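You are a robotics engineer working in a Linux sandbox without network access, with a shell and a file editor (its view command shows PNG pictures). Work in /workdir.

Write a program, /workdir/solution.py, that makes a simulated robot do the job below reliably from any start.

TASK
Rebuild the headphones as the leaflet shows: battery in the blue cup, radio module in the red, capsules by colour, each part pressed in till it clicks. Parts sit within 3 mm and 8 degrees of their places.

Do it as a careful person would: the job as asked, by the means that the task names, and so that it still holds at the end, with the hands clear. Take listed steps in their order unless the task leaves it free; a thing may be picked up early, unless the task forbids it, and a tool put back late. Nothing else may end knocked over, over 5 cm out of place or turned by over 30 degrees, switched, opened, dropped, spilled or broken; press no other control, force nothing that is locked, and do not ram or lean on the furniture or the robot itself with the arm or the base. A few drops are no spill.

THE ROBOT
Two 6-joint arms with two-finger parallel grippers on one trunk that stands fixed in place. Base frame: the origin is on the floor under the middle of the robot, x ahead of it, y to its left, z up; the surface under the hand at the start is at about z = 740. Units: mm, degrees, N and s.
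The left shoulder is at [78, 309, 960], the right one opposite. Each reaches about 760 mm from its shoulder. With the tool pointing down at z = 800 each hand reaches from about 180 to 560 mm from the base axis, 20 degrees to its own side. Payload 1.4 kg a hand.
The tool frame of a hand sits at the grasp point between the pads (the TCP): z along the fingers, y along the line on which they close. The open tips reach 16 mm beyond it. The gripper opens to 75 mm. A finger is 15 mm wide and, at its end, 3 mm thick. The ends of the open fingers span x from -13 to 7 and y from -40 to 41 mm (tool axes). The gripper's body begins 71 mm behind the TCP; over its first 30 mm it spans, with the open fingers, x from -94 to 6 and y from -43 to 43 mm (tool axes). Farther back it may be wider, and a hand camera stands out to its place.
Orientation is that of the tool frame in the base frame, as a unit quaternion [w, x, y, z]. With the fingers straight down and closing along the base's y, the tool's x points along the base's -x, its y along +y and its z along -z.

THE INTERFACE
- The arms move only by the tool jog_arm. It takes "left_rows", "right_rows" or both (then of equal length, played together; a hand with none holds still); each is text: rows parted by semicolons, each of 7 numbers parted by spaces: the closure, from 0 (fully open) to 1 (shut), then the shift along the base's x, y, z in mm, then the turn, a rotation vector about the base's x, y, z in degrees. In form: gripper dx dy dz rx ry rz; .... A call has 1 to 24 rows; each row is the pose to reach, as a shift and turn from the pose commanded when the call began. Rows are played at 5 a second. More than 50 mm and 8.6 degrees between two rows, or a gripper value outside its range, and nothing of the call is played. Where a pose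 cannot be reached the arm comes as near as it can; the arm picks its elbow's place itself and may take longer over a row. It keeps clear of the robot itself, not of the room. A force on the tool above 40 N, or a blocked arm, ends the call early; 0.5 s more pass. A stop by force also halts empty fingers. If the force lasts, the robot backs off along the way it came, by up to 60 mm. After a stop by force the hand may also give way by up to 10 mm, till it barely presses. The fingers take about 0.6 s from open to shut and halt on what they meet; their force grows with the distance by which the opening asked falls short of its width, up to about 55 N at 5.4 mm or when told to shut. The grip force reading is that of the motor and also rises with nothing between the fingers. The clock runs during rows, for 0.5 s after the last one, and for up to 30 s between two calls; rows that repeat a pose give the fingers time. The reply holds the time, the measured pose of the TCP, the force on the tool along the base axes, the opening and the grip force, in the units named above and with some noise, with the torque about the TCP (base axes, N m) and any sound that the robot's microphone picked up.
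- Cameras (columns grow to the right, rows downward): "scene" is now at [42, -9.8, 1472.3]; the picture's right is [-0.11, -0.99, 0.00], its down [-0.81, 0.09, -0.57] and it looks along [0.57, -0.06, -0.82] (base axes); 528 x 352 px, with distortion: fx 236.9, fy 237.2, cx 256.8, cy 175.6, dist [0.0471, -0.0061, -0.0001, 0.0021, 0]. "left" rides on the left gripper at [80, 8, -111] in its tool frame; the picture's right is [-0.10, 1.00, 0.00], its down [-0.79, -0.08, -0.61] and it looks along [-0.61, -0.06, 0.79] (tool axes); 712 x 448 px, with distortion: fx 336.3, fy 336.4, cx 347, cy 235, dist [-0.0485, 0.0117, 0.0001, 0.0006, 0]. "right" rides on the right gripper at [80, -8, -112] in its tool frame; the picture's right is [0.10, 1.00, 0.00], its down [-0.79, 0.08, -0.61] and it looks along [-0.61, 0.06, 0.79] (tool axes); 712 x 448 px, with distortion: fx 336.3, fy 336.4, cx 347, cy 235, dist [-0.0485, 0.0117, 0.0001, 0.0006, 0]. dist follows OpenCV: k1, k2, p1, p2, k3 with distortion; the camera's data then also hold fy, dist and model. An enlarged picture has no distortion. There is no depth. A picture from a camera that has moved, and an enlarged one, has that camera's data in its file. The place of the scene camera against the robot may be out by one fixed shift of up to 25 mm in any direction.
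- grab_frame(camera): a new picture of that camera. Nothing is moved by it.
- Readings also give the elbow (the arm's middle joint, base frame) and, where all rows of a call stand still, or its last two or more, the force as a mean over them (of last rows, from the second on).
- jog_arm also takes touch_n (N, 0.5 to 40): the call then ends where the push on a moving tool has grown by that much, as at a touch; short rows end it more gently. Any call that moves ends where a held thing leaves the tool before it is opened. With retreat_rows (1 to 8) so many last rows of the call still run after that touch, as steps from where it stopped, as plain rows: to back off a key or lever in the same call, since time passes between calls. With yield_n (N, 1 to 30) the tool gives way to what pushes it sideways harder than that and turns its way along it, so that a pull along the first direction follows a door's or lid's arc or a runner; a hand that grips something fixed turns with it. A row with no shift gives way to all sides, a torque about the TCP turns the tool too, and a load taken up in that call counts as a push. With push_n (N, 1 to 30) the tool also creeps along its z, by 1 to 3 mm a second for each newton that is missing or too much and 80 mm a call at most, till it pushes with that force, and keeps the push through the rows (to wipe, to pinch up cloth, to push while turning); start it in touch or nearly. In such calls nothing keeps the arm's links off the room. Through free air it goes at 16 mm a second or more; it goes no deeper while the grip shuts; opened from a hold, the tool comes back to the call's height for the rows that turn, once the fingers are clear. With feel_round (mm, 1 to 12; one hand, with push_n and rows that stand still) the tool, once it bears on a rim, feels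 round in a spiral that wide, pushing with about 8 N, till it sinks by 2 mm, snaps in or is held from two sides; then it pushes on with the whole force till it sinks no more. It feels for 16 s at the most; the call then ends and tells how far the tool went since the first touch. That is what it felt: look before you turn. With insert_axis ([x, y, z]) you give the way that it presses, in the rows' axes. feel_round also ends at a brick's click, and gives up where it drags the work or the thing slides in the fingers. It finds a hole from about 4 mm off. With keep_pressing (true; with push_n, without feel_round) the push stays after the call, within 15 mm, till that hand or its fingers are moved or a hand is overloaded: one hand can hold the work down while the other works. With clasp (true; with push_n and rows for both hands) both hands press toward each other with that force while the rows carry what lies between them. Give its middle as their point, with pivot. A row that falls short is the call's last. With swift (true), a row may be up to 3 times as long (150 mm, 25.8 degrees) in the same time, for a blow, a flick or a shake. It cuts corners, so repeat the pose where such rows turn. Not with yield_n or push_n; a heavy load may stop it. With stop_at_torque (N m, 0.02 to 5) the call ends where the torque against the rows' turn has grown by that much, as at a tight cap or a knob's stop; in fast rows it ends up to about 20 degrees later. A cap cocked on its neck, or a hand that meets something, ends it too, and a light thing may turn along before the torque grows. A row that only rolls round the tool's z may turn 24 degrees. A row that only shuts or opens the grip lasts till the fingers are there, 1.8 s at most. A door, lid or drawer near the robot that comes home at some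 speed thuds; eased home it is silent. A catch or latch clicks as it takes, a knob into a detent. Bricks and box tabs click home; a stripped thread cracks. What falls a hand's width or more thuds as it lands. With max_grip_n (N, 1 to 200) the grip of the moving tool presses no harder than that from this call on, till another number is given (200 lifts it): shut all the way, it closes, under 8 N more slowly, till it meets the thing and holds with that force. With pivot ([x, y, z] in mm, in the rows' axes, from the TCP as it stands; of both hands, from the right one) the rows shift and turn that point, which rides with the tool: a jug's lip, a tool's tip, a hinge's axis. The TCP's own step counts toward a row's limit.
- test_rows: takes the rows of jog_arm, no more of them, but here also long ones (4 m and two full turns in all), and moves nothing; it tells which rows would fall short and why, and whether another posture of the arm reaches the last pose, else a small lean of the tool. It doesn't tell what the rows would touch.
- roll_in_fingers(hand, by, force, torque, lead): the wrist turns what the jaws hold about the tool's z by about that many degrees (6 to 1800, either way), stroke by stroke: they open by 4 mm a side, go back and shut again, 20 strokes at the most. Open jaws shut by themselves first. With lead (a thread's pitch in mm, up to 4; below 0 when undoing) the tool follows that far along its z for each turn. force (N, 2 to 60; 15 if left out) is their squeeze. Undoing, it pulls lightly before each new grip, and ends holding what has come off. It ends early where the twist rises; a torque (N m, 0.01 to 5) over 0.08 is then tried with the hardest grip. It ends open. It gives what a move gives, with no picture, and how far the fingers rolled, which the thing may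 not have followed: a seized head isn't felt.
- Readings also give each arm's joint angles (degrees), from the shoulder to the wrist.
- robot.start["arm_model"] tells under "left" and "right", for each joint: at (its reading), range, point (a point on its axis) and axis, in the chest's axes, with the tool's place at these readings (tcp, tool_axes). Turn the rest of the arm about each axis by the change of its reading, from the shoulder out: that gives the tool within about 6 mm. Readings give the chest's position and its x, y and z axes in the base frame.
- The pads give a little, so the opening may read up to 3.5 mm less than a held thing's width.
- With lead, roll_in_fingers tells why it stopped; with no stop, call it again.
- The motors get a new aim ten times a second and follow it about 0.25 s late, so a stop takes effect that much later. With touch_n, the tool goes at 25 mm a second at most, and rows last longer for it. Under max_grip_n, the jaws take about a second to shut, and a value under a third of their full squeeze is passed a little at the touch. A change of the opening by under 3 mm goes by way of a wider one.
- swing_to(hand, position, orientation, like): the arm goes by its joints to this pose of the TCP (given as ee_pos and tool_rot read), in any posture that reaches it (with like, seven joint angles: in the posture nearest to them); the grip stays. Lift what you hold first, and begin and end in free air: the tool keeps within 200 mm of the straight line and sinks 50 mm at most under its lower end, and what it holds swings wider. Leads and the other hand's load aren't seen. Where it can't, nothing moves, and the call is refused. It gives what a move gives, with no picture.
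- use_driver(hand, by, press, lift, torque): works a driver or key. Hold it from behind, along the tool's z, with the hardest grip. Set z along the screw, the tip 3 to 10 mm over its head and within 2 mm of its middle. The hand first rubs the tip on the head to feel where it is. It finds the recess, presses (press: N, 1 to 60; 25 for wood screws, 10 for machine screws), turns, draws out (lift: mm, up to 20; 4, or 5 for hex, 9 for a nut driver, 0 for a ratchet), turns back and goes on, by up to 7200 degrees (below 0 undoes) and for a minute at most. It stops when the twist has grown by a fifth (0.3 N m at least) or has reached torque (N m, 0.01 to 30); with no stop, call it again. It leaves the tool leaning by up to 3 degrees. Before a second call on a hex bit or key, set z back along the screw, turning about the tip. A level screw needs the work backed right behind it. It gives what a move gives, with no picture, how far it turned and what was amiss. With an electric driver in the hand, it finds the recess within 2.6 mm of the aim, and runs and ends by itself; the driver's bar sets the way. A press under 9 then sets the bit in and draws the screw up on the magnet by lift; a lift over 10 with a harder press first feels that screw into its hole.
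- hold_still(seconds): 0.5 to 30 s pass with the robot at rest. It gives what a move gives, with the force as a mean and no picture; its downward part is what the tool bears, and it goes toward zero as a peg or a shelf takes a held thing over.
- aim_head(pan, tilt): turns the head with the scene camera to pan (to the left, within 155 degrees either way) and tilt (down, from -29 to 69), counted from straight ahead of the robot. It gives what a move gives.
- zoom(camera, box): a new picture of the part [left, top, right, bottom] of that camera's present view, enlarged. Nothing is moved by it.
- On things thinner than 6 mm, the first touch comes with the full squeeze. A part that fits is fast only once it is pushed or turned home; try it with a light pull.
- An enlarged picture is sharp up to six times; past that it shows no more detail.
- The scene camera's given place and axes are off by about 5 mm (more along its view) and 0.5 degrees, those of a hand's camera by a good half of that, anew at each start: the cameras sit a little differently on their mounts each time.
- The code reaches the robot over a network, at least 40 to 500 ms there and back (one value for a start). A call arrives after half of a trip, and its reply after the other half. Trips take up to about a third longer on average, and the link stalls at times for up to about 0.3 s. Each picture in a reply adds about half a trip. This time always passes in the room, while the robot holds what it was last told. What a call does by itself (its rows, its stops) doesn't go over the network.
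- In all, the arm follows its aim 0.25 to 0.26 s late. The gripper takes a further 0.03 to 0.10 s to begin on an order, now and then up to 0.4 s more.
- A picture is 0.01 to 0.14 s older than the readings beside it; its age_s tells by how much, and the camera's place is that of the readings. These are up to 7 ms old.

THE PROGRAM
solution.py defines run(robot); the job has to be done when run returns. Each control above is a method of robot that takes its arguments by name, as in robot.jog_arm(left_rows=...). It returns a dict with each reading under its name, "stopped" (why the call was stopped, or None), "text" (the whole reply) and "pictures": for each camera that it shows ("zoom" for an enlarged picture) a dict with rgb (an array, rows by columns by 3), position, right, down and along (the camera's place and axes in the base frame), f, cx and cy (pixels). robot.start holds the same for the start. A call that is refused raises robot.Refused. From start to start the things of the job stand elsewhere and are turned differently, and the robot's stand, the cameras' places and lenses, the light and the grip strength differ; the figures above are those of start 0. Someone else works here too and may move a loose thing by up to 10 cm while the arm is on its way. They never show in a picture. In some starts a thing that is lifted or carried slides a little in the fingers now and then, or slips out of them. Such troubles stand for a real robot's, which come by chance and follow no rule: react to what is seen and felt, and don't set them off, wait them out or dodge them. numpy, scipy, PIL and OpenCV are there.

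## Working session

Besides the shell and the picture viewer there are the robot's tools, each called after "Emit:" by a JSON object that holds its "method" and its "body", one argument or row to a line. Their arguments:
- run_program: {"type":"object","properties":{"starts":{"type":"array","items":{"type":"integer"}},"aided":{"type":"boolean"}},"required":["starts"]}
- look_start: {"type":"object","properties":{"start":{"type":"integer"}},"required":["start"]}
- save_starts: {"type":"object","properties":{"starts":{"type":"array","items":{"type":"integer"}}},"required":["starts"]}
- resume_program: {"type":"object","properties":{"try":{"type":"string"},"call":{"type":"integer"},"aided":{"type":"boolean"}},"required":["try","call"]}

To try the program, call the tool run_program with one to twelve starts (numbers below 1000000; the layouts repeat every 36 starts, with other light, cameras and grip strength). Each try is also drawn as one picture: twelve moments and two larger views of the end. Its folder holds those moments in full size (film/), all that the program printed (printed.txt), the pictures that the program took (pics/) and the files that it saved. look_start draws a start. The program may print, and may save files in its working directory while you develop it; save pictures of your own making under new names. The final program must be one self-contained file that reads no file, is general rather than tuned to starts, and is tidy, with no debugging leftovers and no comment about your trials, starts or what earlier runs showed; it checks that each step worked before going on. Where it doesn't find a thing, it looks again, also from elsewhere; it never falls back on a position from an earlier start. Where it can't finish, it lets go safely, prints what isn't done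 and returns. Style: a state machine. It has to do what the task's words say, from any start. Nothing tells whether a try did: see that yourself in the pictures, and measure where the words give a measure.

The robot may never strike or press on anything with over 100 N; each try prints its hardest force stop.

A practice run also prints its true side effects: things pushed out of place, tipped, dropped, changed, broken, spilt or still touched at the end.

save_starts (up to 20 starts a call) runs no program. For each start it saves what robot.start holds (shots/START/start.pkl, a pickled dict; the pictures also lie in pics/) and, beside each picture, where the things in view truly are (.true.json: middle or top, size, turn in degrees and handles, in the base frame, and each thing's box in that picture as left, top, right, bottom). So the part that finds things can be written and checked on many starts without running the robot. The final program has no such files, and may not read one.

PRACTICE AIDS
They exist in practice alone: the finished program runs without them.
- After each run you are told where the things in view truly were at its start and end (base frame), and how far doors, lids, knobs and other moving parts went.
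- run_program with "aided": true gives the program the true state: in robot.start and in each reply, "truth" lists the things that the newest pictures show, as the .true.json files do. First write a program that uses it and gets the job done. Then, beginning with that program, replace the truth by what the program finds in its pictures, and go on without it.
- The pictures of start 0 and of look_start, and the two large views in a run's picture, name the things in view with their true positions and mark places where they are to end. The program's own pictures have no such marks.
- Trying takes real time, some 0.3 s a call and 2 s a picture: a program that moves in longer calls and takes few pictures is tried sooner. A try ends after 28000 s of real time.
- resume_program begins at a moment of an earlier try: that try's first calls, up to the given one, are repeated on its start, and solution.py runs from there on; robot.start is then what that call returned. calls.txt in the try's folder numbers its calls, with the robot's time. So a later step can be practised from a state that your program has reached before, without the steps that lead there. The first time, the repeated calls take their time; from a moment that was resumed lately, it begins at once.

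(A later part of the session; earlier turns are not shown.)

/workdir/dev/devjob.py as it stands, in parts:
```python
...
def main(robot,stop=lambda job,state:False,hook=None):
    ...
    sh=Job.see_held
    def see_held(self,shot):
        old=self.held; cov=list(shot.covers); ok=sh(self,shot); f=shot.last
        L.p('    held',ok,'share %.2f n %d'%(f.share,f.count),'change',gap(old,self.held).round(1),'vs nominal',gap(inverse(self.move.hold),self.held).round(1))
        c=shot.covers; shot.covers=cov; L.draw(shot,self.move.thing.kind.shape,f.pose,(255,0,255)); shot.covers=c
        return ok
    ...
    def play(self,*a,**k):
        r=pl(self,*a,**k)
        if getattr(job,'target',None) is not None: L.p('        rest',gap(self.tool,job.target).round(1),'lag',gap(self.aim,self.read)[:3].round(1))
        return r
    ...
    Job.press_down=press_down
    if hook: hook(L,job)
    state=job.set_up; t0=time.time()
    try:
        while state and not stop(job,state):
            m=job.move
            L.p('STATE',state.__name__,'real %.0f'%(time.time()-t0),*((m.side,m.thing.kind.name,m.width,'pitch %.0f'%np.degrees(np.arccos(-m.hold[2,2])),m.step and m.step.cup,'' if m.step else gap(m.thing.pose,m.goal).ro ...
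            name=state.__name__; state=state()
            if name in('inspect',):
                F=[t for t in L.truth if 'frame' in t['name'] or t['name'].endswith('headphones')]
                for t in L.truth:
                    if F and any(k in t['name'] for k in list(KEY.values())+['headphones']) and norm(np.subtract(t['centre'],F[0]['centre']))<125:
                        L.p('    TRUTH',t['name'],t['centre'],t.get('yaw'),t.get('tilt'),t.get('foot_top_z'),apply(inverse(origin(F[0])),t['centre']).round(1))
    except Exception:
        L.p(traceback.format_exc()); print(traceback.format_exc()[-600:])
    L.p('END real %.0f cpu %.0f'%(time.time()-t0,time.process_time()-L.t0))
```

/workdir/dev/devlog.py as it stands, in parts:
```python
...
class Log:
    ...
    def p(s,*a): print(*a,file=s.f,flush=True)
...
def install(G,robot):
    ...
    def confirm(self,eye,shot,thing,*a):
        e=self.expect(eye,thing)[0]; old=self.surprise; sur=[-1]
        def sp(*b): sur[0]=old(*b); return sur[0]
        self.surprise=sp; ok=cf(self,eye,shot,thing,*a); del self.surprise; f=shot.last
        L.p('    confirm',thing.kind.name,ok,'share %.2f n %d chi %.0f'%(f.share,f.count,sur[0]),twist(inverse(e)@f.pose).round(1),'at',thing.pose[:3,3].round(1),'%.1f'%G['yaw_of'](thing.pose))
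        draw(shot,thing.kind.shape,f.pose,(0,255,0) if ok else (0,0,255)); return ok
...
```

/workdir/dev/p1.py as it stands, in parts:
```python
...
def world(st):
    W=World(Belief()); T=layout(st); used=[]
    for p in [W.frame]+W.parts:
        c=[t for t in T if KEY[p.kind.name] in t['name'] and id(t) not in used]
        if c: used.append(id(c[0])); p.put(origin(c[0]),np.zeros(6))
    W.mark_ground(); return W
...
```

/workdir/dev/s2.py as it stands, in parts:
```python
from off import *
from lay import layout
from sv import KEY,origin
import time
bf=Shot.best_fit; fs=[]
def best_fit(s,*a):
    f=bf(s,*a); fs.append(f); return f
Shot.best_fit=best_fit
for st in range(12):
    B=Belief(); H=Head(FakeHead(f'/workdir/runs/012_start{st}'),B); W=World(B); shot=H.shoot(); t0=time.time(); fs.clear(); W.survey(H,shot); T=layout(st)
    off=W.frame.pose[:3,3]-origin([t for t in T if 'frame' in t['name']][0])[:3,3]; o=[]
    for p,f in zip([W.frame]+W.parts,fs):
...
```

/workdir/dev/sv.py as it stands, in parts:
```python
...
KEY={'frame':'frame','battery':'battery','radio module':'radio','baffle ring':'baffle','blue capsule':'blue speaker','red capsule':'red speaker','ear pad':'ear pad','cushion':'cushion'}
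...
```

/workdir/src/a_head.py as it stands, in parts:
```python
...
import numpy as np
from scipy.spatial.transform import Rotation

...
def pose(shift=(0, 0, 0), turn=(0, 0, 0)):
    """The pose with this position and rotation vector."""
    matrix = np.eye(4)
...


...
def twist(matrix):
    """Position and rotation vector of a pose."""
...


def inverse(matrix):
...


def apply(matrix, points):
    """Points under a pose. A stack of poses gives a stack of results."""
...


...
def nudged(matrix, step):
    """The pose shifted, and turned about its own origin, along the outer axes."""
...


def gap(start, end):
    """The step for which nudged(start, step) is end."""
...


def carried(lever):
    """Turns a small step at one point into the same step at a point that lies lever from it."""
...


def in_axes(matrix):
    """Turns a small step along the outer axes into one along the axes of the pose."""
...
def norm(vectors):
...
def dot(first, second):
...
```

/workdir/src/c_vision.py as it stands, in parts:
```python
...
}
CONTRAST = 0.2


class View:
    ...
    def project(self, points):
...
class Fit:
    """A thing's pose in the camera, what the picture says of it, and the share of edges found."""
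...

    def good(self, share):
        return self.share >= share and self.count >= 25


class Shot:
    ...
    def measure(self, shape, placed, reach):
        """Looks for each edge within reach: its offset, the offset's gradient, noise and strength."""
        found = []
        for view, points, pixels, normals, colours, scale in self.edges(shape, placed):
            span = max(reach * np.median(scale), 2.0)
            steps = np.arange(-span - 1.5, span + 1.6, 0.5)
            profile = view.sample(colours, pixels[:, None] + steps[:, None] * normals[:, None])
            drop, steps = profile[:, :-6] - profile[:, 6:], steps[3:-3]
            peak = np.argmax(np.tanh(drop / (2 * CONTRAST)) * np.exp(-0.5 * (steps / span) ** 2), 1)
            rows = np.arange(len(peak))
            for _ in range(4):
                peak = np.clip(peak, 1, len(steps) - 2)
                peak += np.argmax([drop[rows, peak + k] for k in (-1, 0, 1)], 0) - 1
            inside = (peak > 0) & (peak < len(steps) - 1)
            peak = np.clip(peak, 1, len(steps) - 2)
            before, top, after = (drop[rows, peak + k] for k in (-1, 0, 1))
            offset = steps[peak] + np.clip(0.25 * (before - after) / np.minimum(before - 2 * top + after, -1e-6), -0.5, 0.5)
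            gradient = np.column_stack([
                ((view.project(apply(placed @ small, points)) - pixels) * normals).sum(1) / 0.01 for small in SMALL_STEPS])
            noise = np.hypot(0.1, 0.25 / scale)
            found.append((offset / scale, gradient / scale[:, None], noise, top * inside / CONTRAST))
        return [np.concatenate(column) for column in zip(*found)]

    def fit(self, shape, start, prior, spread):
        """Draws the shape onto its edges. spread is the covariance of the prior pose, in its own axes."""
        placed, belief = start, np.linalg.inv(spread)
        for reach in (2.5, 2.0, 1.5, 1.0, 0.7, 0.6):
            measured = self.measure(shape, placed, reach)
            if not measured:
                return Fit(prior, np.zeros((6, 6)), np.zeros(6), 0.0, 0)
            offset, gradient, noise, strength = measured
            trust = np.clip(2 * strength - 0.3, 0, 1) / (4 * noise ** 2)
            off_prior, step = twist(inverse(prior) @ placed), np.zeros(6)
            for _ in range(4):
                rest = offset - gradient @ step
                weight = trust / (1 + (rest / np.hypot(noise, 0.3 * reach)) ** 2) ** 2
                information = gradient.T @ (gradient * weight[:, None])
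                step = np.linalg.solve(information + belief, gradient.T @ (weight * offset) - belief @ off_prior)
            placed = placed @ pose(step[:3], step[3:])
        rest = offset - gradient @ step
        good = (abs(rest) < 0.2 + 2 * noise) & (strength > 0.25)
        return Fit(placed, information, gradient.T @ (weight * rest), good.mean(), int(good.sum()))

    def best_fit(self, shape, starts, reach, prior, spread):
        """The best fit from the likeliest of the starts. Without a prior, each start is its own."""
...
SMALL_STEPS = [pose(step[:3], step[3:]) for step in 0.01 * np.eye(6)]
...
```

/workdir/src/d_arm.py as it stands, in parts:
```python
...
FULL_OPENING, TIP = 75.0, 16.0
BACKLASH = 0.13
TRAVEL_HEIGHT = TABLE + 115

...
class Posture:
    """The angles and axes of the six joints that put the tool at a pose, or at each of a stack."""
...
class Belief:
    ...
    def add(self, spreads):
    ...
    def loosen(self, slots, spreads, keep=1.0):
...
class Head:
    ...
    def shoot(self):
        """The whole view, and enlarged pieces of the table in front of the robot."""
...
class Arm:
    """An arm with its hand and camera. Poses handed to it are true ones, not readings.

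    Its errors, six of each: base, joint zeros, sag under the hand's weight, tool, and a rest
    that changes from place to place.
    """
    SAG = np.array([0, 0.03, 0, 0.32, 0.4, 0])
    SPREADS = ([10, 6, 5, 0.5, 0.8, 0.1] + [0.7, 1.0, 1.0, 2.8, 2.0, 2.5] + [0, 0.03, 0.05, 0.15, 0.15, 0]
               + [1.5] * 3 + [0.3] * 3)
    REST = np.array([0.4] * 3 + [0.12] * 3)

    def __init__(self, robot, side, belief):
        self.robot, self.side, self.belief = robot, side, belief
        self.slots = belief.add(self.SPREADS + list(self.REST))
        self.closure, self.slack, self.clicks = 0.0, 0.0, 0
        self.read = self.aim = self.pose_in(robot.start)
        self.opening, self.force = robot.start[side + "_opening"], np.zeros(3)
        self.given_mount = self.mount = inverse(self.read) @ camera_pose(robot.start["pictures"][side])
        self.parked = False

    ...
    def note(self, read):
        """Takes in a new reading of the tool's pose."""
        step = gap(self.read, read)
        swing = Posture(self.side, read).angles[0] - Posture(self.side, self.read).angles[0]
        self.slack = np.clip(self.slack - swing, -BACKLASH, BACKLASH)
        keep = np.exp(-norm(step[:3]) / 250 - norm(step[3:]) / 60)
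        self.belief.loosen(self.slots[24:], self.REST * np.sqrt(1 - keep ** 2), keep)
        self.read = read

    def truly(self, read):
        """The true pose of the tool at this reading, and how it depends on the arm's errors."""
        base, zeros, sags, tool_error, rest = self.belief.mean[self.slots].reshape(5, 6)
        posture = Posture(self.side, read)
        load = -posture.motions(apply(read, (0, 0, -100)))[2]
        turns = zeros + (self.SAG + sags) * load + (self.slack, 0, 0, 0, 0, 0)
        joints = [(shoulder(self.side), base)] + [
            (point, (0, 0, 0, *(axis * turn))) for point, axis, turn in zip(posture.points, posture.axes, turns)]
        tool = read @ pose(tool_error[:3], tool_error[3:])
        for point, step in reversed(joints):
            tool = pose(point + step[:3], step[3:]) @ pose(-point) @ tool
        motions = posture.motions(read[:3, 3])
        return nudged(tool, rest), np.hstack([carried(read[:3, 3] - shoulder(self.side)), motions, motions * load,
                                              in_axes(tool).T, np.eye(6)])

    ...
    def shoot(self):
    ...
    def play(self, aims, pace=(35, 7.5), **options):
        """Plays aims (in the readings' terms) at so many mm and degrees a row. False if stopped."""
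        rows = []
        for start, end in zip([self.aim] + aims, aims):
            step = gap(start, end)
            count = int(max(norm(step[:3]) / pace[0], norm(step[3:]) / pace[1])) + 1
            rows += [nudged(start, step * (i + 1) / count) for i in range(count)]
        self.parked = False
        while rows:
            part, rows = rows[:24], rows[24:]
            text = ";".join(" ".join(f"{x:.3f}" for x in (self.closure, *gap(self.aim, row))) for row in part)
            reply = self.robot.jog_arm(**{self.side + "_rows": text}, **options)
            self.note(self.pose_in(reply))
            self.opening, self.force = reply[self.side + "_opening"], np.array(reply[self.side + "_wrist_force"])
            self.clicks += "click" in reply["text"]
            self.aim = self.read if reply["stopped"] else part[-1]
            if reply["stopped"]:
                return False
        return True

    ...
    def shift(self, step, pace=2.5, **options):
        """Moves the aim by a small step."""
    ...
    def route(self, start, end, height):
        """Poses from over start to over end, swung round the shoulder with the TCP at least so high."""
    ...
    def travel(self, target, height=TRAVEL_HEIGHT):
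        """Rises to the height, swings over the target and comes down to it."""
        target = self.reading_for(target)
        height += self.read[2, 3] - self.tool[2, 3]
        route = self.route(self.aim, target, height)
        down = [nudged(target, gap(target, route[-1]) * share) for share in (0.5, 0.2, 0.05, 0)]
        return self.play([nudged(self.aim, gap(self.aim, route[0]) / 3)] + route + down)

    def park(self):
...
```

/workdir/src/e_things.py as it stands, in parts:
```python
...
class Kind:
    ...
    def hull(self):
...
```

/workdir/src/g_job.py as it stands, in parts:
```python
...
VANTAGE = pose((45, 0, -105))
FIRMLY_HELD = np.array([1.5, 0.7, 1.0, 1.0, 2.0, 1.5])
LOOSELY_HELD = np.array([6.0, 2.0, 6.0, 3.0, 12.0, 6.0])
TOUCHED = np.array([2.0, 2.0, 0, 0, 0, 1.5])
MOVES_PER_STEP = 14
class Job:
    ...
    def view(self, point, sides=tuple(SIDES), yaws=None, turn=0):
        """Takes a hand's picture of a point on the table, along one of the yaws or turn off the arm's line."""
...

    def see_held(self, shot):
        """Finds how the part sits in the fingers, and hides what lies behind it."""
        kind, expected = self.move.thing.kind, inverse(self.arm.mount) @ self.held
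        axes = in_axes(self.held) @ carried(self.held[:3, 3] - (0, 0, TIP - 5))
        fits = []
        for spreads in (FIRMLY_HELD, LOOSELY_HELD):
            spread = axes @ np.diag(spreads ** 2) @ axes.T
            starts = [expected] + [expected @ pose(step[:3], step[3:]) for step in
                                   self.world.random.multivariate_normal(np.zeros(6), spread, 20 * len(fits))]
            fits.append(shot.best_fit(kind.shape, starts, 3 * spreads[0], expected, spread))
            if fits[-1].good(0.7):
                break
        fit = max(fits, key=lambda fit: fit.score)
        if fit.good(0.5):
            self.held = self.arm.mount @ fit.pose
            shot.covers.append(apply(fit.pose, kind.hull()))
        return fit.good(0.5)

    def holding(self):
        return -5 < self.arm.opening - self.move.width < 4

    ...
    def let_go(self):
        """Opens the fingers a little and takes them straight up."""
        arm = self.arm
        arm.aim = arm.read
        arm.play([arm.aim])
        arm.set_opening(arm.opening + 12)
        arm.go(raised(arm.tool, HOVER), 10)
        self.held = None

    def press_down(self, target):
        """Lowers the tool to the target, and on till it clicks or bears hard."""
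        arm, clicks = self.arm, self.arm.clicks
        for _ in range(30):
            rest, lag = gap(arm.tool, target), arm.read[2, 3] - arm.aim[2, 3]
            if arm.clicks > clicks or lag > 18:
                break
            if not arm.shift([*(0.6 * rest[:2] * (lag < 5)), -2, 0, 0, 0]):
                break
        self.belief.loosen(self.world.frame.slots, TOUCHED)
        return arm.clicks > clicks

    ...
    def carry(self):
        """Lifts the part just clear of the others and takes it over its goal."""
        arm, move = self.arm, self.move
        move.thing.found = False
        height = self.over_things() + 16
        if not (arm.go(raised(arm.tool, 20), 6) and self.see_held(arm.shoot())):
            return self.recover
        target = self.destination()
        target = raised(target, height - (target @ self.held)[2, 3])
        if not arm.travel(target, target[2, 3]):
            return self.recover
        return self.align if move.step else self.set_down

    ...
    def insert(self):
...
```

View /workdir/a.png

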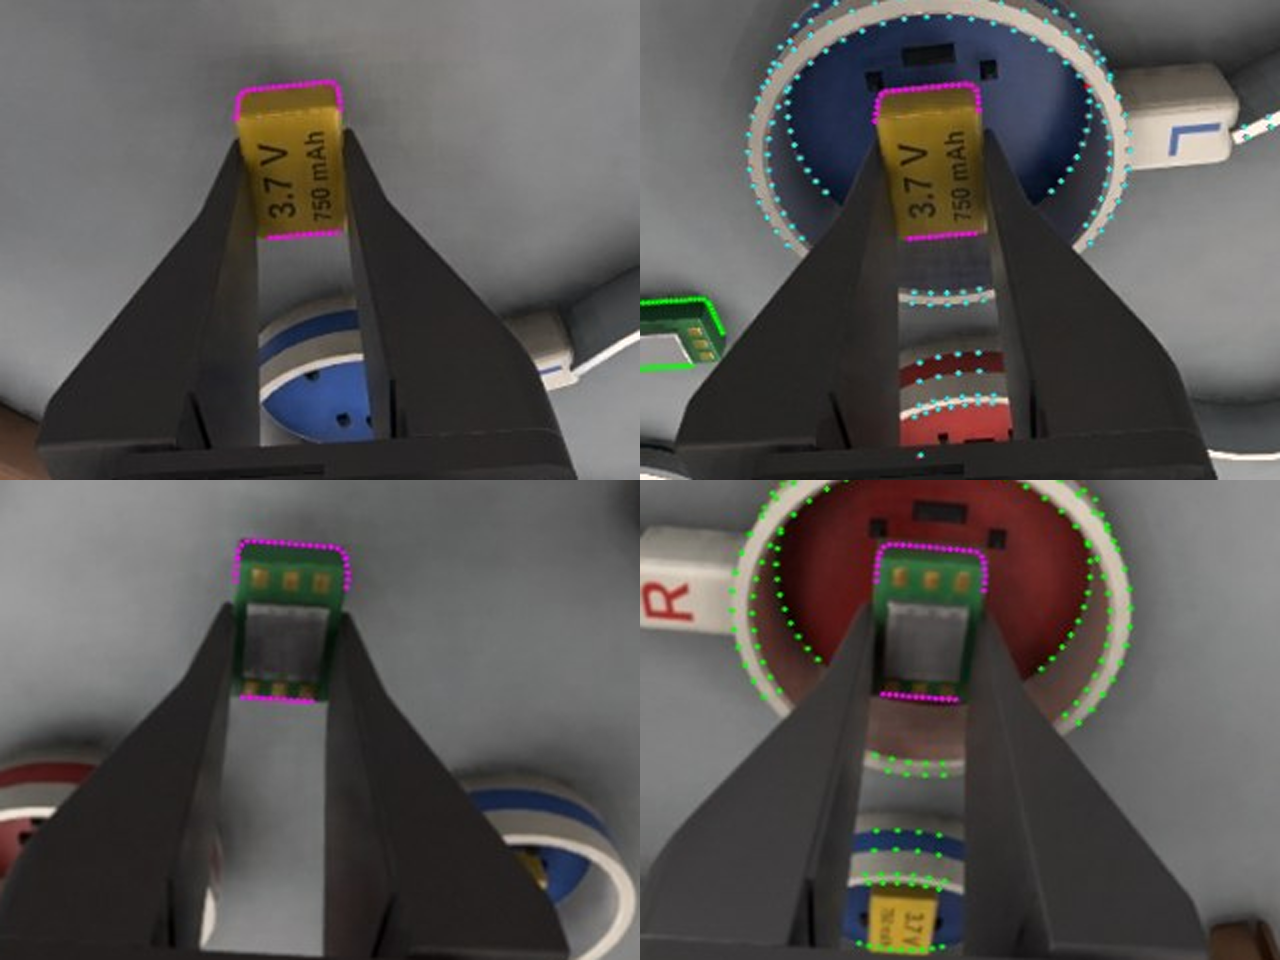

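```bash
cd /workdir; python3 - <<'EOF'
import re
def sub(f,a,b,n=1):
    s=open(f).read(); assert a in s,(f,a); open(f,'w').write(s.replace(a,b) if n==0 else s.replace(a,b,n))
f='src/c_vision.py'
sub(f,'''            gradient = np.column_stack([
                ((view.project(apply(placed @ small, points)) - pixels) * normals).sum(1) / 0.01 for small in SMALL_STEPS])
''','''            bleeding = [-1 if colour.startswith(("dark", "not ")) else 1 for colour in colours]
            gradient = np.column_stack([dot(view.project(apply(placed @ small, points)) - pixels, normals) / 0.01
                                        for small in SMALL_STEPS] + [bleeding])
''')
sub(f,'''        """Looks for each edge within reach: its offset, the offset's gradient, noise and strength."""''',
'''        """Looks for each edge within reach: its offset, the offset's gradient, noise and strength.

        The gradient is by the pose, and by the pixels that a colour bleeds over its edge.
        """''')
sub(f,'''        placed, belief = start, np.linalg.inv(spread)
''','''        placed, belief = start, np.linalg.inv(block_diag(spread, BLEEDING ** 2))
''')
sub(f,"off_prior, step = twist(inverse(prior) @ placed), np.zeros(6)","off_prior, step = np.append(twist(inverse(prior) @ placed), 0), np.zeros(7)")
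sub(f,"placed = placed @ pose(step[:3], step[3:])\n        rest","placed = placed @ pose(step[:3], step[3:6])\n        rest")
sub(f,'''        return Fit(placed, information, gradient.T @ (weight * rest), good.mean(), int(good.sum()))''',
'''        information = information[:6, :6] - np.outer(information[:6, 6], information[6, :6]) / (information + belief)[6, 6]
        return Fit(placed, information, gradient[:, :6].T @ (weight * rest), good.mean(), int(good.sum()))''')
sub(f,"CONTRAST = 0.2\n","CONTRAST = 0.2\nBLEEDING = 0.6\n")
sub('src/a_head.py',"from scipy.spatial","from scipy.linalg import block_diag\nfrom scipy.spatial")
f='src/d_arm.py'
sub(f,"BACKLASH = 0.13\n","")
sub(f,'''    Its errors, six of each: base, joint zeros, sag under the hand's weight, tool, and a rest
    that changes from place to place.
    """
    SAG = np.array([0, 0.03, 0, 0.32, 0.4, 0])
    SPREADS = ([10, 6, 5, 0.5, 0.8, 0.1] + [0.7, 1.0, 1.0, 2.8, 2.0, 2.5] + [0, 0.03, 0.05, 0.15, 0.15, 0]
               + [1.5] * 3 + [0.3] * 3)
    REST = np.array([0.4] * 3 + [0.12] * 3)
''','''    Its errors, six of each: base, joint zeros, sag under the hand's weight, backlash, tool,
    a jitter of the joints that is new with every move, and a rest that changes from place to place.
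    """
    SAG = np.array([0, 0.03, 0, 0.32, 0.4, 0])
    BACKLASH = np.array([0.18, 0, 0, 0, 0, 0])
    SPREADS = np.array([[10, 6, 5, 0.5, 0.8, 0.1], [0.7, 1.0, 1.0, 2.8, 2.0, 2.5], [0, 0.03, 0.05, 0.15, 0.15, 0],
                        [0.08, 0.02, 0.02, 0.03, 0.08, 0.1], [1.5, 1.5, 1.5, 0.3, 0.3, 0.3],
                        [0.07, 0.02, 0.02, 0.03, 0.03, 0.05], [0.4, 0.4, 0.4, 0.12, 0.12, 0.12]])
''')
sub(f,"belief.add(self.SPREADS + list(self.REST))","belief.add(self.SPREADS.ravel())")
sub(f,"self.closure, self.slack, self.clicks = 0.0, 0.0, 0","self.closure, self.slack, self.clicks = 0.0, np.zeros(6), 0")
sub(f,'''        swing = Posture(self.side, read).angles[0] - Posture(self.side, self.read).angles[0]
        self.slack = np.clip(self.slack - swing, -BACKLASH, BACKLASH)
        keep = np.exp(-norm(step[:3]) / 250 - norm(step[3:]) / 60)
        self.belief.loosen(self.slots[24:], self.REST * np.sqrt(1 - keep ** 2), keep)
''','''        swing = Posture(self.side, read).angles - Posture(self.side, self.read).angles
        self.slack = np.clip(self.slack - swing / self.BACKLASH[0], -1, 1)
        for row, way in ((-2, 3), (-1, 250)):
            keep = np.exp(-(norm(step[:3]) + 4 * norm(step[3:])) / way)
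            self.belief.loosen(self.slots.reshape(-1, 6)[row], self.SPREADS[row] * np.sqrt(1 - keep ** 2), keep)
''')
sub(f,"base, zeros, sags, tool_error, rest = self.belief.mean[self.slots].reshape(5, 6)","base, zeros, sags, lashes, tool_error, jitter, rest = self.belief.mean[self.slots].reshape(-1, 6)")
sub(f,"turns = zeros + (self.SAG + sags) * load + (self.slack, 0, 0, 0, 0, 0)","turns = zeros + (self.SAG + sags) * load + (self.BACKLASH + lashes) * self.slack + jitter")
sub(f,"in_axes(tool).T, np.eye(6)])","motions * self.slack, in_axes(tool).T, motions, np.eye(6)])")
sub(f,'''self.clicks += "click" in reply["text"]''','''self.clicks += any(sound in reply["text"].partition("heard:")[2] for sound in ("snap", "click"))''')
sub(f,'''        return self.play([nudged(self.aim, gap(self.aim, route[0]) / 3)] + route + down)
''','''        arrived = self.play([nudged(self.aim, gap(self.aim, route[0]) / 3)] + route + down)
        self.aim = self.read
        return arrived
''')
f='src/g_job.py'
s=open(f).read()
a=s.index("    def see_held"); b=s.index("    def holding")
s=s[:a]+'''    def see_held(self, shot, spreads=STAYED):
        """Checks how the part sits in the fingers, finds it anew if it slid, and hides what is behind it."""
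        kind, expected = self.move.thing.kind, inverse(self.arm.mount) @ self.held
        axes = in_axes(self.held) @ carried(self.held[:3, 3] - (0, 0, TIP - 5))
        near, far = (axes @ np.diag(each ** 2) @ axes.T for each in (spreads, SLID))
        fit = shot.best_fit(kind.shape, [expected], 3 * spreads[0], expected, near)
        if not fit.good(0.7, 12):
            steps = self.world.random.multivariate_normal(np.zeros(6), far, 30)
            other = shot.best_fit(kind.shape, [expected @ pose(step[:3], step[3:]) for step in steps], 9, expected, far)
            if other.score > fit.score + 0.1:
                fit = other
        if fit.good(0.5, 12):
            self.held = self.arm.mount @ fit.pose
            shot.covers.append(apply(fit.pose, kind.hull()))
        return fit.good(0.5, 12)

'''+s[b:]
s=s.replace('''FIRMLY_HELD = np.array([1.5, 0.7, 1.0, 1.0, 2.0, 1.5])
LOOSELY_HELD = np.array([6.0, 2.0, 6.0, 3.0, 12.0, 6.0])
''','''GRIPPED = np.array([1.5, 0.7, 0.5, 0.7, 0.7, 1.5])
STAYED = np.array([0.2, 0.1, 0.1, 0.1, 0.2, 0.2])
SLID = np.array([6.0, 1.0, 4.0, 1.0, 10.0, 2.0])
''')
s=s.replace("self.see_held(arm.shoot())","self.see_held(arm.shoot(), GRIPPED)")
s=s.replace('''        arm.aim = arm.read
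        arm.play([arm.aim])
''','''        arm.play([arm.read], (8, 3))
''')
s=s.replace('''            if arm.clicks > clicks or lag > 18:
                break
            if not arm.shift([*(0.6 * rest[:2] * (lag < 5)), -2, 0, 0, 0]):
                break
''','''            if arm.clicks > clicks or lag > 50:
                break
            if not arm.shift([*(0.6 * rest[:2] * (lag < 6)), -max(2, lag / 3), 0, 0, 0]):
                break
''')
open(f,'w').write(s)
sub('src/c_vision.py','''    def good(self, share):
        return self.share >= share and self.count >= 25''','''    def good(self, share, count=25):
        return self.share >= share and self.count >= count''')
f='dev/devjob.py'
sub(f,"def see_held(self,shot):","def see_held(self,shot,*a):"); sub(f,"ok=sh(self,shot)","ok=sh(self,shot,*a)")
sub(f,"            if name in('inspect',):\n","            if name in('inspect',):\n                L.p('    CLICKED',job.clicked,'lash',[(job.belief.mean[a.slots][18:24]+a.BACKLASH).round(2) for a in job.arms.values()])\n")
sub(f,"if F and any(","if F and (KEY[job.move.thing.kind.name] in t['name'] or t is F[0]) and any(")
f='dev/devlog.py'
sub(f,"        L.p('    confirm'","        if not a or sur[0]>12: L.p('    confirm'")
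EOF
cat > solution.py <<'EOF'
import sys; sys.path.insert(0,'/workdir/dev')
import devjob
def run(robot):
    devjob.main(robot, lambda job,state: job.moves_left<10)
EOF
cat > dev/show.sh <<'EOF'
#!/bin/bash
# brief view of a log
grep -E "STATE (approach|recover|hunt|give|finish|find|drag|pull|press|set_down)|held|CLICKED|TRUTH|heard|False|Error|File|END|search|NOTE" $1/log.txt | sed -n '/STATE approach/,$p' | cut -c1-${2:-170}
EOF
chmod +x dev/show.sh; python3 -c "
import sys; sys.path.insert(0,'dev'); import devjob"; python3 dev/s2.py | cut -c1-200
```

```text
0 fra 0 0.92 r0/1 | bat 1 1.00 r0/1 | rad 1 0.90 r0/5 | baf 1 1.00 r0/0 | baf 1 1.00 r1/0 | blu 1 1.00 r0/0 | red 1 0.98 r0/1 | ear 1 0.95 r0/7 | ear 2 0.95 r1/2 | cus 1 1.00 r4/0 5s
1 fra 0 0.93 r0/1 | bat 0 0.99 r0/2 | rad 0 0.81 r0/6 | baf 0 1.00 r0/1 | baf 0 1.00 r1/1 | blu 0 1.00 r0/1 | red 1 0.94 r0/1 | ear 1 0.99 r0/7 | ear 1 0.99 r1/2 | cus 1 0.99 r6/2 5s
2 fra 0 0.89 r1/1 | bat 1 0.82 r0/0 | rad 1 0.86 r0/3 | baf 2 1.00 r0/1 | baf 2 1.00 r1/1 | blu 3 0.91 r0/1 | red 2 1.00 r0/1 | ear 3 0.99 r0/4 | ear 2 0.95 r1/3 | cus 1 0.75 r5/2 5s
3 fra 0 0.87 r0/1 | bat 1 1.00 r0/1 | rad 1 0.92 r0/7 | baf 1 1.00 r0/1 | baf 1 1.00 r1/1 | blu 1 1.00 r0/1 | red 1 0.97 r0/1 | ear 1 1.00 r1/5 | ear 1 1.00 r2/2 | cus 1 0.82 r4/1 4s
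4 fra 0 0.91 r1/0 | bat 0 0.85 r0/1 | rad 2 0.89 r0/4 | baf 1 1.00 r0/1 | baf 1 1.00 r1/1 | blu 0 0.95 r0/1 | red 2 1.00 r0/1 | ear 2 0.96 r1/4 | ear 2 0.94 r0/3 | cus 2 0.99 r4/1 5s
5 fra 0 0.91 r1/1 | bat 1 1.00 r0/2 | rad 1 0.83 r0/3 | baf 1 1.00 r0/1 | baf 0 1.00 r1/1 | blu 1 1.00 r0/1 | red 1 0.96 r0/1 | ear 1 0.94 r0/4 | ear 0 0.89 r1/8 | cus 2 0.96 r5/1 5s
6 fra 0 0.87 r0/1 | bat 1 0.88 r0/1 | rad 1 0.81 r0/6 | baf 1 1.00 r0/1 | baf 0 1.00 r1/1 | blu 0 1.00 r0/1 | red 1 0.88 r0/1 | ear 2 0.93 r0/6 | ear 1 0.83 r1/3 | cus 1 0.99 r4/2 5s
7 fra 0 0.90 r1/1 | bat 1 0.99 r0/2 | rad 1 0.72 r0/4 | baf 1 1.00 r1/1 | baf 1 1.00 r0/1 | blu 1 1.00 r0/1 | red 1 0.87 r0/1 | ear 1 0.97 r0/6 | ear 1 0.86 r1/3 | cus 2 0.96 r4/0 5s
8 fra 0 0.89 r0/1 | bat 2 0.93 r0/1 | rad 0 0.92 r0/5 | baf 1 1.00 r0/1 | baf 0 1.00 r1/0 | blu 1 1.00 r0/1 | red 1 0.92 r0/2 | ear 0 0.96 r0/7 | ear 1 0.93 r1/3 | cus 1 0.99 r5/0 5s
9 fra 0 0.92 r1/1 | bat 2 1.00 r0/2 | rad 2 0.85 r0/3 | baf 2 1.00 r0/1 | baf 2 1.00 r1/1 | blu 2 1.00 r0/1 | red 2 0.95 r0/1 | ear 2 0.97 r1/2 | ear 2 0.92 r0/7 | cus 2 0.97 r3/1 5s
10 fra 0 0.89 r1/1 | bat 1 0.99 r0/0 | rad 1 0.74 r0/4 | baf 0 1.00 r0/1 | baf 1 1.00 r1/1 | blu 1 0.99 r0/0 | red 0 0.88 r0/0 | ear 1 0.84 r0/7 | ear 1 0.87 r1/6 | cus 1 0.97 r4/2 5s
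11 fra 0 0.89 r0/1 | bat 1 1.00 r0/1 | rad 2 0.74 r0/4 | baf 2 1.00 r0/1 | baf 1 1.00 r1/1 | blu 2 1.00 r0/1 | red 2 0.88 r0/1 | ear 1 0.93 r0/8 | ear 1 0.86 r1/3 | cus 2 1.00 r3/1 4s
```

Emit:
{"method": "run_program", "body": {
  "starts": [0,1],
  "aided": true
}}

```text
start 0: the program ran to its end; ended at 516 s after 359 calls; force stops 0; side effects: none; picture: runs/014_start0/film.png
truly, at the start (base frame, mm): bare headphone frame middle [492.0, -20.0, 753.0], turned -84.0 degrees; headphone battery middle [446.0, 140.0, 746.0], turned 76.0 degrees; radio module middle [340.0, -41.0, 746.0], turned 5.0 degrees; baffle ring middle [427.0, 242.0, 748.0], turned 85.0 degrees; blue speaker capsule middle [324.0, 166.0, 748.0], turned 100.0 degrees; ear pad middle [588.0, 228.0, 753.0], turned -101.0 degrees; baffle ring middle [302.0, -152.0, 748.0], turned 174.0 degrees; red speaker capsule middle [304.0, -260.0, 748.0], turned -129.0 degrees; ear pad middle [564.0, -249.0, 753.0], turned -158.0 degrees; headband cushion middle [289.0, 63.0, 753.0], turned 115.0 degrees; wheelhouse roof middle [445.0, -422.0, 751.0], turned -70.0 degrees; blue tape gun middle [464.0, 399.0, 769.0], turned 10.0 degrees; brown carton right bottom flap middle [360.0, 610.0, 744.0], turned to -0.0 degrees (shut 90.0, open 0.0); brown carton back bottom flap middle [356.0, 640.0, 751.0], turned to 0.0 degrees (shut 90.0, open 0.0); wheelhouse middle [430.0, -495.0, 755.0], turned -105.0 degrees; brown carton right wall middle [440.0, 610.0, 744.0], turned to 2.0 degrees (shut 90.0, open 0.0)
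truly, at the end (base frame, mm): bare headphone frame middle [377.0, -76.0, 753.0], turned 5.0 degrees; baffle ring middle [319.0, -138.0, 769.0], turned 83.0 degrees; blue speaker capsule middle [319.0, -138.0, 778.0], turned 80.0 degrees; ear pad middle [319.0, -138.0, 788.0], turned -90.0 degrees; baffle ring middle [445.0, -127.0, 769.0], turned -131.0 degrees; red speaker capsule middle [445.0, -127.0, 778.0], turned -66.0 degrees; ear pad middle [445.0, -127.0, 788.0], turned -89.0 degrees; headband cushion middle [370.0, 12.0, 756.0], turned 4.0 degrees; brown carton right bottom flap middle [360.0, 610.0, 744.0], turned to -0.0 degrees (shut 90.0, open 0.0); brown carton back bottom flap middle [356.0, 640.0, 751.0], turned to 0.0 degrees (shut 90.0, open 0.0); wheelhouse middle [430.0, -495.0, 755.0], turned -105.0 degrees; brown carton right wall middle [440.0, 610.0, 744.0], turned to 2.0 degrees (shut 90.0, open 0.0); wheelhouse roof middle [445.0, -422.0, 751.0], turned -70.0 degrees; brown carton back wall middle [440.0, 640.0, 751.0], turned to 178.0 degrees (shut 90.0, open 0.0); blue tape gun middle [464.0, 399.0, 769.0], turned 10.0 degrees; brown carton front bottom flap middle [356.0, 780.0, 742.0], turned to 0.0 degrees (shut 90.0, open 0.0)
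truly, parts that move: brown carton right bottom flap turns from 90 (shut) to 0 (open) degrees: -0 at the start, -0 to -0 on the way, -0 at the end; brown carton back bottom flap turns from 90 (shut) to 0 (open) degrees: 0 at the start, 0 to 0 on the way, 0 at the end; brown carton right wall turns from 90 (shut) to 0 (open) degrees: 2 at the start, 2 to 2 on the way, 2 at the end; brown carton back wall turns from 90 (shut) to 0 (open) degrees: 178 at the start, 178 to 178 on the way, 178 at the end; brown carton front bottom flap turns from 90 (shut) to 0 (open) degrees: 0 at the start, 0 to 0 on the way, 0 at the end; brown carton back top flap turns from 90 (shut) to 0 (open) degrees: 0 at the start, 0 to 0 on the way, 0 at the end; brown carton left bottom flap turns from 90 (shut) to 0 (open) degrees: 0 at the start, 0 to 0 on the way, 0 at the end
The headphones are rebuilt.

start 1: the program ran to its end; ended at 579 s after 438 calls; force stops 0; side effects: none; picture: runs/014_start1/film.png
truly, at the start (base frame, mm): bare headphone frame middle [486.0, -57.0, 753.0], turned -83.0 degrees; headphone battery middle [324.0, 61.0, 746.0], turned -165.0 degrees; radio module middle [466.0, -252.0, 746.0], turned 176.0 degrees; baffle ring middle [457.0, 151.0, 748.0], turned -94.0 degrees; blue speaker capsule middle [357.0, 126.0, 748.0], turned -155.0 degrees; ear pad middle [655.0, 166.0, 753.0], turned -130.0 degrees; baffle ring middle [291.0, -74.0, 748.0], turned 158.0 degrees; red speaker capsule middle [329.0, -337.0, 748.0], turned 60.0 degrees; ear pad middle [589.0, -258.0, 753.0], turned 15.0 degrees; headband cushion middle [466.0, -328.0, 753.0], turned -167.0 degrees; wheelhouse roof middle [445.0, -472.0, 751.0], turned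 -70.0 degrees; wheelhouse middle [430.0, -545.0, 755.0], turned -105.0 degrees; blue tape gun middle [464.0, 349.0, 769.0], turned 10.0 degrees; deckhouse middle [575.0, -515.0, 755.0], turned -28.0 degrees
truly, at the end (base frame, mm): bare headphone frame middle [447.0, -112.0, 753.0], turned -151.0 degrees; baffle ring middle [475.0, -32.0, 769.0], turned 92.0 degrees; blue speaker capsule middle [475.0, -32.0, 778.0], turned 171.0 degrees; ear pad middle [365.0, -93.0, 788.0], turned 117.0 degrees; baffle ring middle [365.0, -93.0, 769.0], turned 64.0 degrees; red speaker capsule middle [365.0, -93.0, 778.0], turned -33.0 degrees; ear pad middle [475.0, -32.0, 788.0], turned 3.0 degrees; headband cushion middle [490.0, -189.0, 756.0], turned -151.0 degrees; brown carton back bottom flap middle [356.0, 590.0, 751.0], turned to 0.0 degrees (shut 90.0, open 0.0); wheelhouse middle [430.0, -545.0, 755.0], turned -105.0 degrees; brown carton back wall middle [440.0, 590.0, 751.0], turned to 178.0 degrees (shut 90.0, open 0.0); wheelhouse roof middle [445.0, -472.0, 751.0], turned -70.0 degrees; brown carton front bottom flap middle [356.0, 730.0, 742.0], turned to 0.0 degrees (shut 90.0, open 0.0); blue tape gun middle [464.0, 349.0, 769.0], turned 10.0 degrees; brown carton left bottom flap middle [360.0, 760.0, 748.0], turned to 0.0 degrees (shut 90.0, open 0.0); brown carton back top flap middle [524.0, 590.0, 751.0], turned to 0.0 degrees (shut 90.0, open 0.0)
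truly, parts that move: brown carton right wall turns from 90 (shut) to 0 (open) degrees: 2 at the start, 2 to 2 on the way, 2 at the end; brown carton back wall turns from 90 (shut) to 0 (open) degrees: 178 at the start, 178 to 178 on the way, 178 at the end; brown carton front bottom flap turns from 90 (shut) to 0 (open) degrees: 0 at the start, 0 to 0 on the way, 0 at the end; brown carton right top flap turns from 90 (shut) to 0 (open) degrees: -0 at the start, -0 to -0 on the way, -0 at the end; brown carton back top flap turns from 90 (shut) to 0 (open) degrees: 0 at the start, 0 to 0 on the way, 0 at the end; brown carton left bottom flap turns from 90 (shut) to 0 (open) degrees: 0 at the start, 0 to 0 on the way, 0 at the end; brown carton back bottom flap turns from 90 (shut) to 0 (open) degrees: 0 at the start, 0 to 0 on the way, 0 at the end; brown carton right bottom flap turns from 90 (shut) to 0 (open) degrees: -0 at the start, -0 to -0 on the way, -0 at the end
The headphones are rebuilt.
```

```bash
cd /workdir; for s in 0 1; do dev/show.sh runs/014_start$s 150 | sed 's/ vs nominal.*//' | grep -v "held True.*change \[ *-\?0\.[0-3]\? \+-\?0\.[0-3]\? \+-\?0\.[0-3]\? " | sed 's/lash.*//; s/ \+/ /g'; done
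```

```text
STATE approach real 58 left battery 22 pitch 0 blue 
 held True share 1.00 n 34 change [-1.2 -0.2 -0.1 0. -0. -0.2]
 #51 t92 l n1 [1.00 -0.4 0.7 -2.0 0.0 0.0 0.0] [428.3, 25.7, 766.0] F [6.6, -6.5, 1.9] o 20.8 ['heard: snap']
 CLICKED True 
 TRUTH bare headphone frame [493.0, -22.0, 753.0] -84.0 0 [740.0, 766.0] [-0. 56. 13.]
 TRUTH headphone battery [431.0, 35.0, 751.0] 96.0 0 [744.0, 757.0] [-63.2 0.3 11. ]
STATE approach real 104 right radio module 22 pitch 0 red 
 held True share 0.81 n 30 change [ 0.6 0.3 0.1 0.1 -0. -0.3]
 held True share 0.84 n 32 change [-1.6 -0. 3.1 -0.1 1.7 0.1]
 CLICKED False 
 TRUTH bare headphone frame [493.0, -22.0, 753.0] -84.0 0 [740.0, 766.0] [-0. 56. 13.]
 TRUTH radio module [450.0, -93.0, 755.0] 95.0 0 [748.0, 762.0] [66.1 5.8 15. ]
STATE approach real 165 left baffle ring 27.5 pitch 0 blue 
 held True share 1.00 n 101 change [-2.6 -1.4 -0.5 -0. 0.5 1.2]
 #119 t185 l n1 [1.00 -0.2 0.5 -2.0 0.0 0.0 0.0] [401.3, 25.7, 783.8] F [2.4, -2.5, 1.3] o 26.7 ['heard: snap']
 CLICKED True 
 TRUTH bare headphone frame [493.0, -21.0, 753.0] -85.0 0 [740.0, 766.0] [ 0. 56. 13.]
 TRUTH baffle ring [431.0, 36.0, 769.0] -6.0 0 [761.0, 777.0] [-62.2 -0.8 29. ]
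STATE approach real 221 right baffle ring 27.5 pitch 0 red 
 held True share 1.00 n 98 change [-0.2 -0.9 0. 0. 0. 0.2]
 #150 t225 r n2 [1.00 0.0 0.0 -2.8 0.0 0.0 0.0] [428.9, -107.2, 784.2] F [-2.4, -1.3, 5.3] o 25.2 ['heard: snap']
 #152 t228 r n3 [0.50 0.0 0.0 0.0 0.0 0.0 0.0] [427.7, -109.0, 782.7] F [-0.7, -0.1, 0.1] o 37.4 ['heard: pop']
 CLICKED True 
 TRUTH bare headphone frame [493.0, -21.0, 753.0] -85.0 0 [740.0, 766.0] [ 0. 56. 13.]
 TRUTH baffle ring [431.0, 36.0, 769.0] -6.0 0 [761.0, 777.0] [-62.2 -0.8 29. ]
 TRUTH baffle ring [443.0, -90.0, 769.0] 140.0 0 [761.0, 778.0] [64.4 0.2 29. ]
STATE approach real 275 left blue capsule 41 pitch 0 blue 
 held True share 0.93 n 83 change [ 0.2 -0.4 0.2 0.4 0. 0. ]
 #179 t265 l n1 [1.00 0.1 0.1 -2.0 0.0 0.0 0.0] [429.0, 25.7, 797.9] F [2.1, -2.6, 3.2] o 40.2 ['heard: snap']
 CLICKED True 
 TRUTH bare headphone frame [492.0, -20.0, 753.0] -85.0 0 [740.0, 766.0] [ 0. 56. 13.]
 TRUTH blue speaker capsule [430.0, 38.0, 778.0] -9.0 0 [769.0, 786.0] [-63.2 -0.7 38. ]
STATE approach real 327 right red capsule 41 pitch 0 red 
 held True share 0.76 n 68 change [-2.3 0.2 0. 0.2 0.3 0. ]
 #222 t315 r n1 [1.00 -0.2 0.0 -2.0 0.0 0.0 0.0] [438.4, -80.3, 797.4] F [-0.3, 0.0, 2.5] o 40.3 ['heard: snap, snap']
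 #224 t317 r n3 [0.30 0.0 0.0 0.0 0.0 0.0 0.0] [438.3, -80.1, 796.4] F [-2.0, -1.5, 0.9] o 52.4 ['heard: pop']
 CLICKED True 
 TRUTH bare headphone frame [491.0, -20.0, 753.0] -85.0 0 [740.0, 766.0] [ 0. 56. 13.]
 TRUTH red speaker capsule [441.0, -87.0, 778.0] -156.0 0 [769.0, 786.0] [62.4 0.4 38. ]
STATE approach real 390 left ear pad 20.2 pitch 0 blue 
 held True share 0.85 n 50 change [-4.2 -0.4 -0.5 0.3 -0.1 -1.9]
 #252 t356 l n1 [1.00 -0.3 0.7 -2.0 0.0 0.0 0.0] [428.3, 65.7, 805.2] F [2.2, -1.3, -0.2] o 20.3 ['heard: snap']
 CLICKED True 
 TRUTH bare headphone frame [491.0, -20.0, 753.0] -84.0 0 [740.0, 766.0] [ 0. 56. 13.]
 TRUTH ear pad [429.0, 37.0, 788.0] -179.0 0 [775.0, 801.0] [-63.2 0.3 48. ]
STATE approach real 440 right ear pad 20.2 pitch 0 red 
 held True share 0.90 n 56 change [-3.1 -0.2 -0.9 0.8 -0. -1.1]
 #284 t399 r n2 [1.00 0.0 0.0 -3.1 0.0 0.0 0.0] [411.3, -60.2, 805.0] F [-2.3, -1.2, 3.6] o 19.8 ['heard: snap']
 CLICKED True 
 TRUTH bare headphone frame [491.0, -19.0, 753.0] -85.0 0 [740.0, 766.0] [ 0. 56. 13.]
 TRUTH ear pad [430.0, 38.0, 788.0] -180.0 0 [775.0, 801.0] [-62.1 0.2 48. ]
 TRUTH ear pad [441.0, -87.0, 788.0] -180.0 0 [775.0, 801.0] [63.4 0.3 48. ]
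STATE find_slot real 494
STATE approach real 506 right frame 20.2 pitch 0 None [ -53. -114. 0. 0. 0. 94.]
STATE drag real 521
STATE hunt real 541
STATE approach real 548 right cushion 22.8 pitch 0 
 #353 t505 r n2 [1.00 0.0 0.0 -3.6 0.0 0.0 0.0] [368.3, 23.2, 770.3] F [-4.6, -5.2, 4.4] o 22.4 ['heard: snap']
 CLICKED True 
 TRUTH bare headphone frame [377.0, -76.0, 753.0] 5.0 0 [740.0, 766.0] [-0. 56. 13.]
 TRUTH headband cushion [370.0, 12.0, 756.0] 4.0 0 [742.0, 769.0] [ 0.7 144.3 16. ]
STATE finish real 608
END real 613 cpu 15
STATE approach real 59 right battery 22 pitch 0 blue 
STATE approach real 74 right battery 22 pitch 0 blue 
 #61 t104 r n2 [1.00 0.0 0.0 -4.0 0.0 0.0 0.0] [418.3, 5.2, 761.7] F [-1.2, -0.3, 4.1] o 20.8 ['heard: snap']
 CLICKED True 
 TRUTH bare headphone frame [486.0, -58.0, 753.0] -82.0 0 [740.0, 766.0] [ 0. 56. 13.]
 TRUTH headphone battery [423.0, -2.0, 751.0] -83.0 0 [744.0, 757.0] [-64.2 1.4 11. ]
STATE approach real 117 right radio module 22 pitch 0 red 
STATE approach real 132 right radio module 22 pitch 0 red 
 held True share 0.84 n 32 change [ 0.4 0.3 0.1 0.1 -0. -0.5]
 held True share 0.71 n 27 change [-1.5 0.1 2.7 -0.2 2.6 0.3]
 #108 t158 r n2 [1.00 0.0 0.0 -2.6 0.0 0.0 0.0] [436.6, -123.6, 764.6] F [-4.0, -1.5, 2.9] o 21.0 ['heard: snap']
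 CLICKED True 
 TRUTH bare headphone frame [486.0, -59.0, 753.0] -82.0 0 [740.0, 766.0] [ 0. 56. 13.]
 TRUTH radio module [440.0, -129.0, 751.0] -83.0 0 [744.0, 757.0] [62.9 0.7 11. ]
STATE approach real 184 left baffle ring 27.5 pitch 0 blue 
 held True share 1.00 n 101 change [-1.1 -0.4 0.2 0. -0.2 0.4]
 #163 t221 l n1 [1.00 -1.1 0.7 -2.0 0.0 0.0 0.0] [386.5, -11.6, 789.9] F [1.6, -1.6, 2.9] o 25.9 ['heard: snap']
 CLICKED True 
 TRUTH bare headphone frame [486.0, -58.0, 753.0] -82.0 0 [740.0, 766.0] [ 0. 56. 13.]
 TRUTH baffle ring [422.0, -4.0, 769.0] 161.0 0 [761.0, 777.0] [-62.4 0.1 29. ]
STATE approach real 268 right baffle ring 27.5 pitch 0 red 
 #196 t264 r n1 [1.00 -0.6 -0.1 -2.0 0.0 0.0 0.0] [426.2, -149.7, 786.2] F [2.9, 1.2, 3.6] o 26.2 ['heard: snap']
 CLICKED True 
 TRUTH bare headphone frame [487.0, -58.0, 753.0] -82.0 0 [740.0, 766.0] [-0. 56. 13.]
 TRUTH baffle ring [422.0, -3.0, 769.0] 161.0 0 [761.0, 777.0] [-63.5 -0.7 29. ]
 TRUTH baffle ring [440.0, -128.0, 769.0] 133.0 0 [761.0, 777.0] [62.8 -0.3 29. ]
STATE approach real 325 left blue capsule 41 pitch 0 blue 
 held True share 0.92 n 82 change [ 1. -0.2 0.3 0.4 0.1 0. ]
 #235 t312 l n2 [1.00 0.0 0.0 -2.7 0.0 0.0 0.0] [421.5, -16.9, 800.6] F [-0.9, 0.6, 2.5] o 40.5 ['heard: snap']
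 CLICKED True 
 TRUTH bare headphone frame [487.0, -58.0, 753.0] -82.0 0 [740.0, 766.0] [-0. 56. 13.]
 TRUTH blue speaker capsule [422.0, -3.0, 778.0] -120.0 0 [769.0, 786.0] [-63.5 -0.7 38. ]
STATE approach real 382 right red capsule 41 pitch 0 red 
 held True share 0.78 n 69 change [-0.3 0.1 0.4 0.3 0.5 0.1]
 #276 t362 r n1 [1.00 -0.4 0.1 -2.0 0.0 0.0 0.0] [438.2, -124.0, 797.5] F [3.0, 1.1, 3.3] o 40.1 ['heard: snap']
 CLICKED True 
 TRUTH bare headphone frame [486.0, -58.0, 753.0] -82.0 0 [740.0, 766.0] [ 0. 56. 13.]
 TRUTH red speaker capsule [440.0, -128.0, 778.0] 36.0 0 [769.0, 786.0] [62.9 0.7 38. ]
STATE approach real 441 right ear pad 20.2 pitch 0 blue 
STATE approach real 456 right ear pad 20.2 pitch 0 blue 
 held True share 0.87 n 53 change [-3.4 0.7 -0.7 -0.4 -0.4 1.7]
 #321 t414 r n2 [1.00 0.0 0.0 -2.8 0.0 0.0 0.0] [403.5, -27.5, 806.3] F [0.0, 0.2, 2.0] o 20.2 ['heard: snap']
 CLICKED True 
 TRUTH bare headphone frame [486.0, -57.0, 753.0] -82.0 0 [740.0, 766.0] [ 0. 56. 13.]
 TRUTH ear pad [422.0, -2.0, 788.0] 73.0 0 [775.0, 801.0] [-63.4 0.3 48. ]
STATE approach real 501 left ear pad 20.2 pitch 32 red 
 held True share 0.88 n 45 change [-0.7 -0. 0.4 0.2 -0.1 0.4]
 held True share 0.85 n 44 change [-0.4 -0.2 -1.7 -0.1 -1.6 -0.4]
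 held True share 0.80 n 47 change [-0.7 0.4 1.9 -0.3 -6.7 1. ]
 held True share 0.79 n 41 change [ 0.9 -0.1 -0.2 0.2 7.7 -0.5]
 #372 t477 l n2 [1.00 0.0 0.0 -4.2 0.0 0.0 0.0] [392.4, -143.6, 819.6] F [0.5, -0.1, 0.7] o 19.9 ['heard: snap']
 CLICKED True 
 TRUTH bare headphone frame [486.0, -57.0, 753.0] -82.0 0 [740.0, 766.0] [ 0. 56. 13.]
 TRUTH ear pad [439.0, -127.0, 788.0] -173.0 0 [775.0, 801.0] [62.8 -0.3 48. ]
 TRUTH ear pad [422.0, -3.0, 788.0] 72.0 0 [775.0, 801.0] [-62.4 0.1 48. ]
STATE find_slot real 568
STATE approach real 579 right frame 20.2 pitch 0 None [-10. -4. 0. 0. -0. -75.]
 confirm frame False share 0.55 n 181 chi -1 [ 0.5 -0.1 0.1 0. 0.1 -0.1] at [422.1 -60.3 739.9] -82.0
 search frame True at [422. -60.9 740. ] -82.0 cpu 2.4
STATE drag real 594
STATE hunt real 615
STATE approach real 623 right cushion 22.8 pitch 0 
 #433 t569 r n1 [1.00 0.0 0.0 -2.3 0.0 0.0 0.0] [490.6, -185.6, 768.1] F [-4.2, -0.9, 1.6] o 22.3 ['heard: snap']
 CLICKED True 
 TRUTH bare headphone frame [447.0, -112.0, 753.0] -151.0 0 [740.0, 766.0] [ 0. 56. 13.]
 TRUTH headband cushion [490.0, -189.0, 756.0] -151.0 0 [742.0, 769.0] [ -0.3 144.2 16. ]
STATE finish real 675
END real 680 cpu 19
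```

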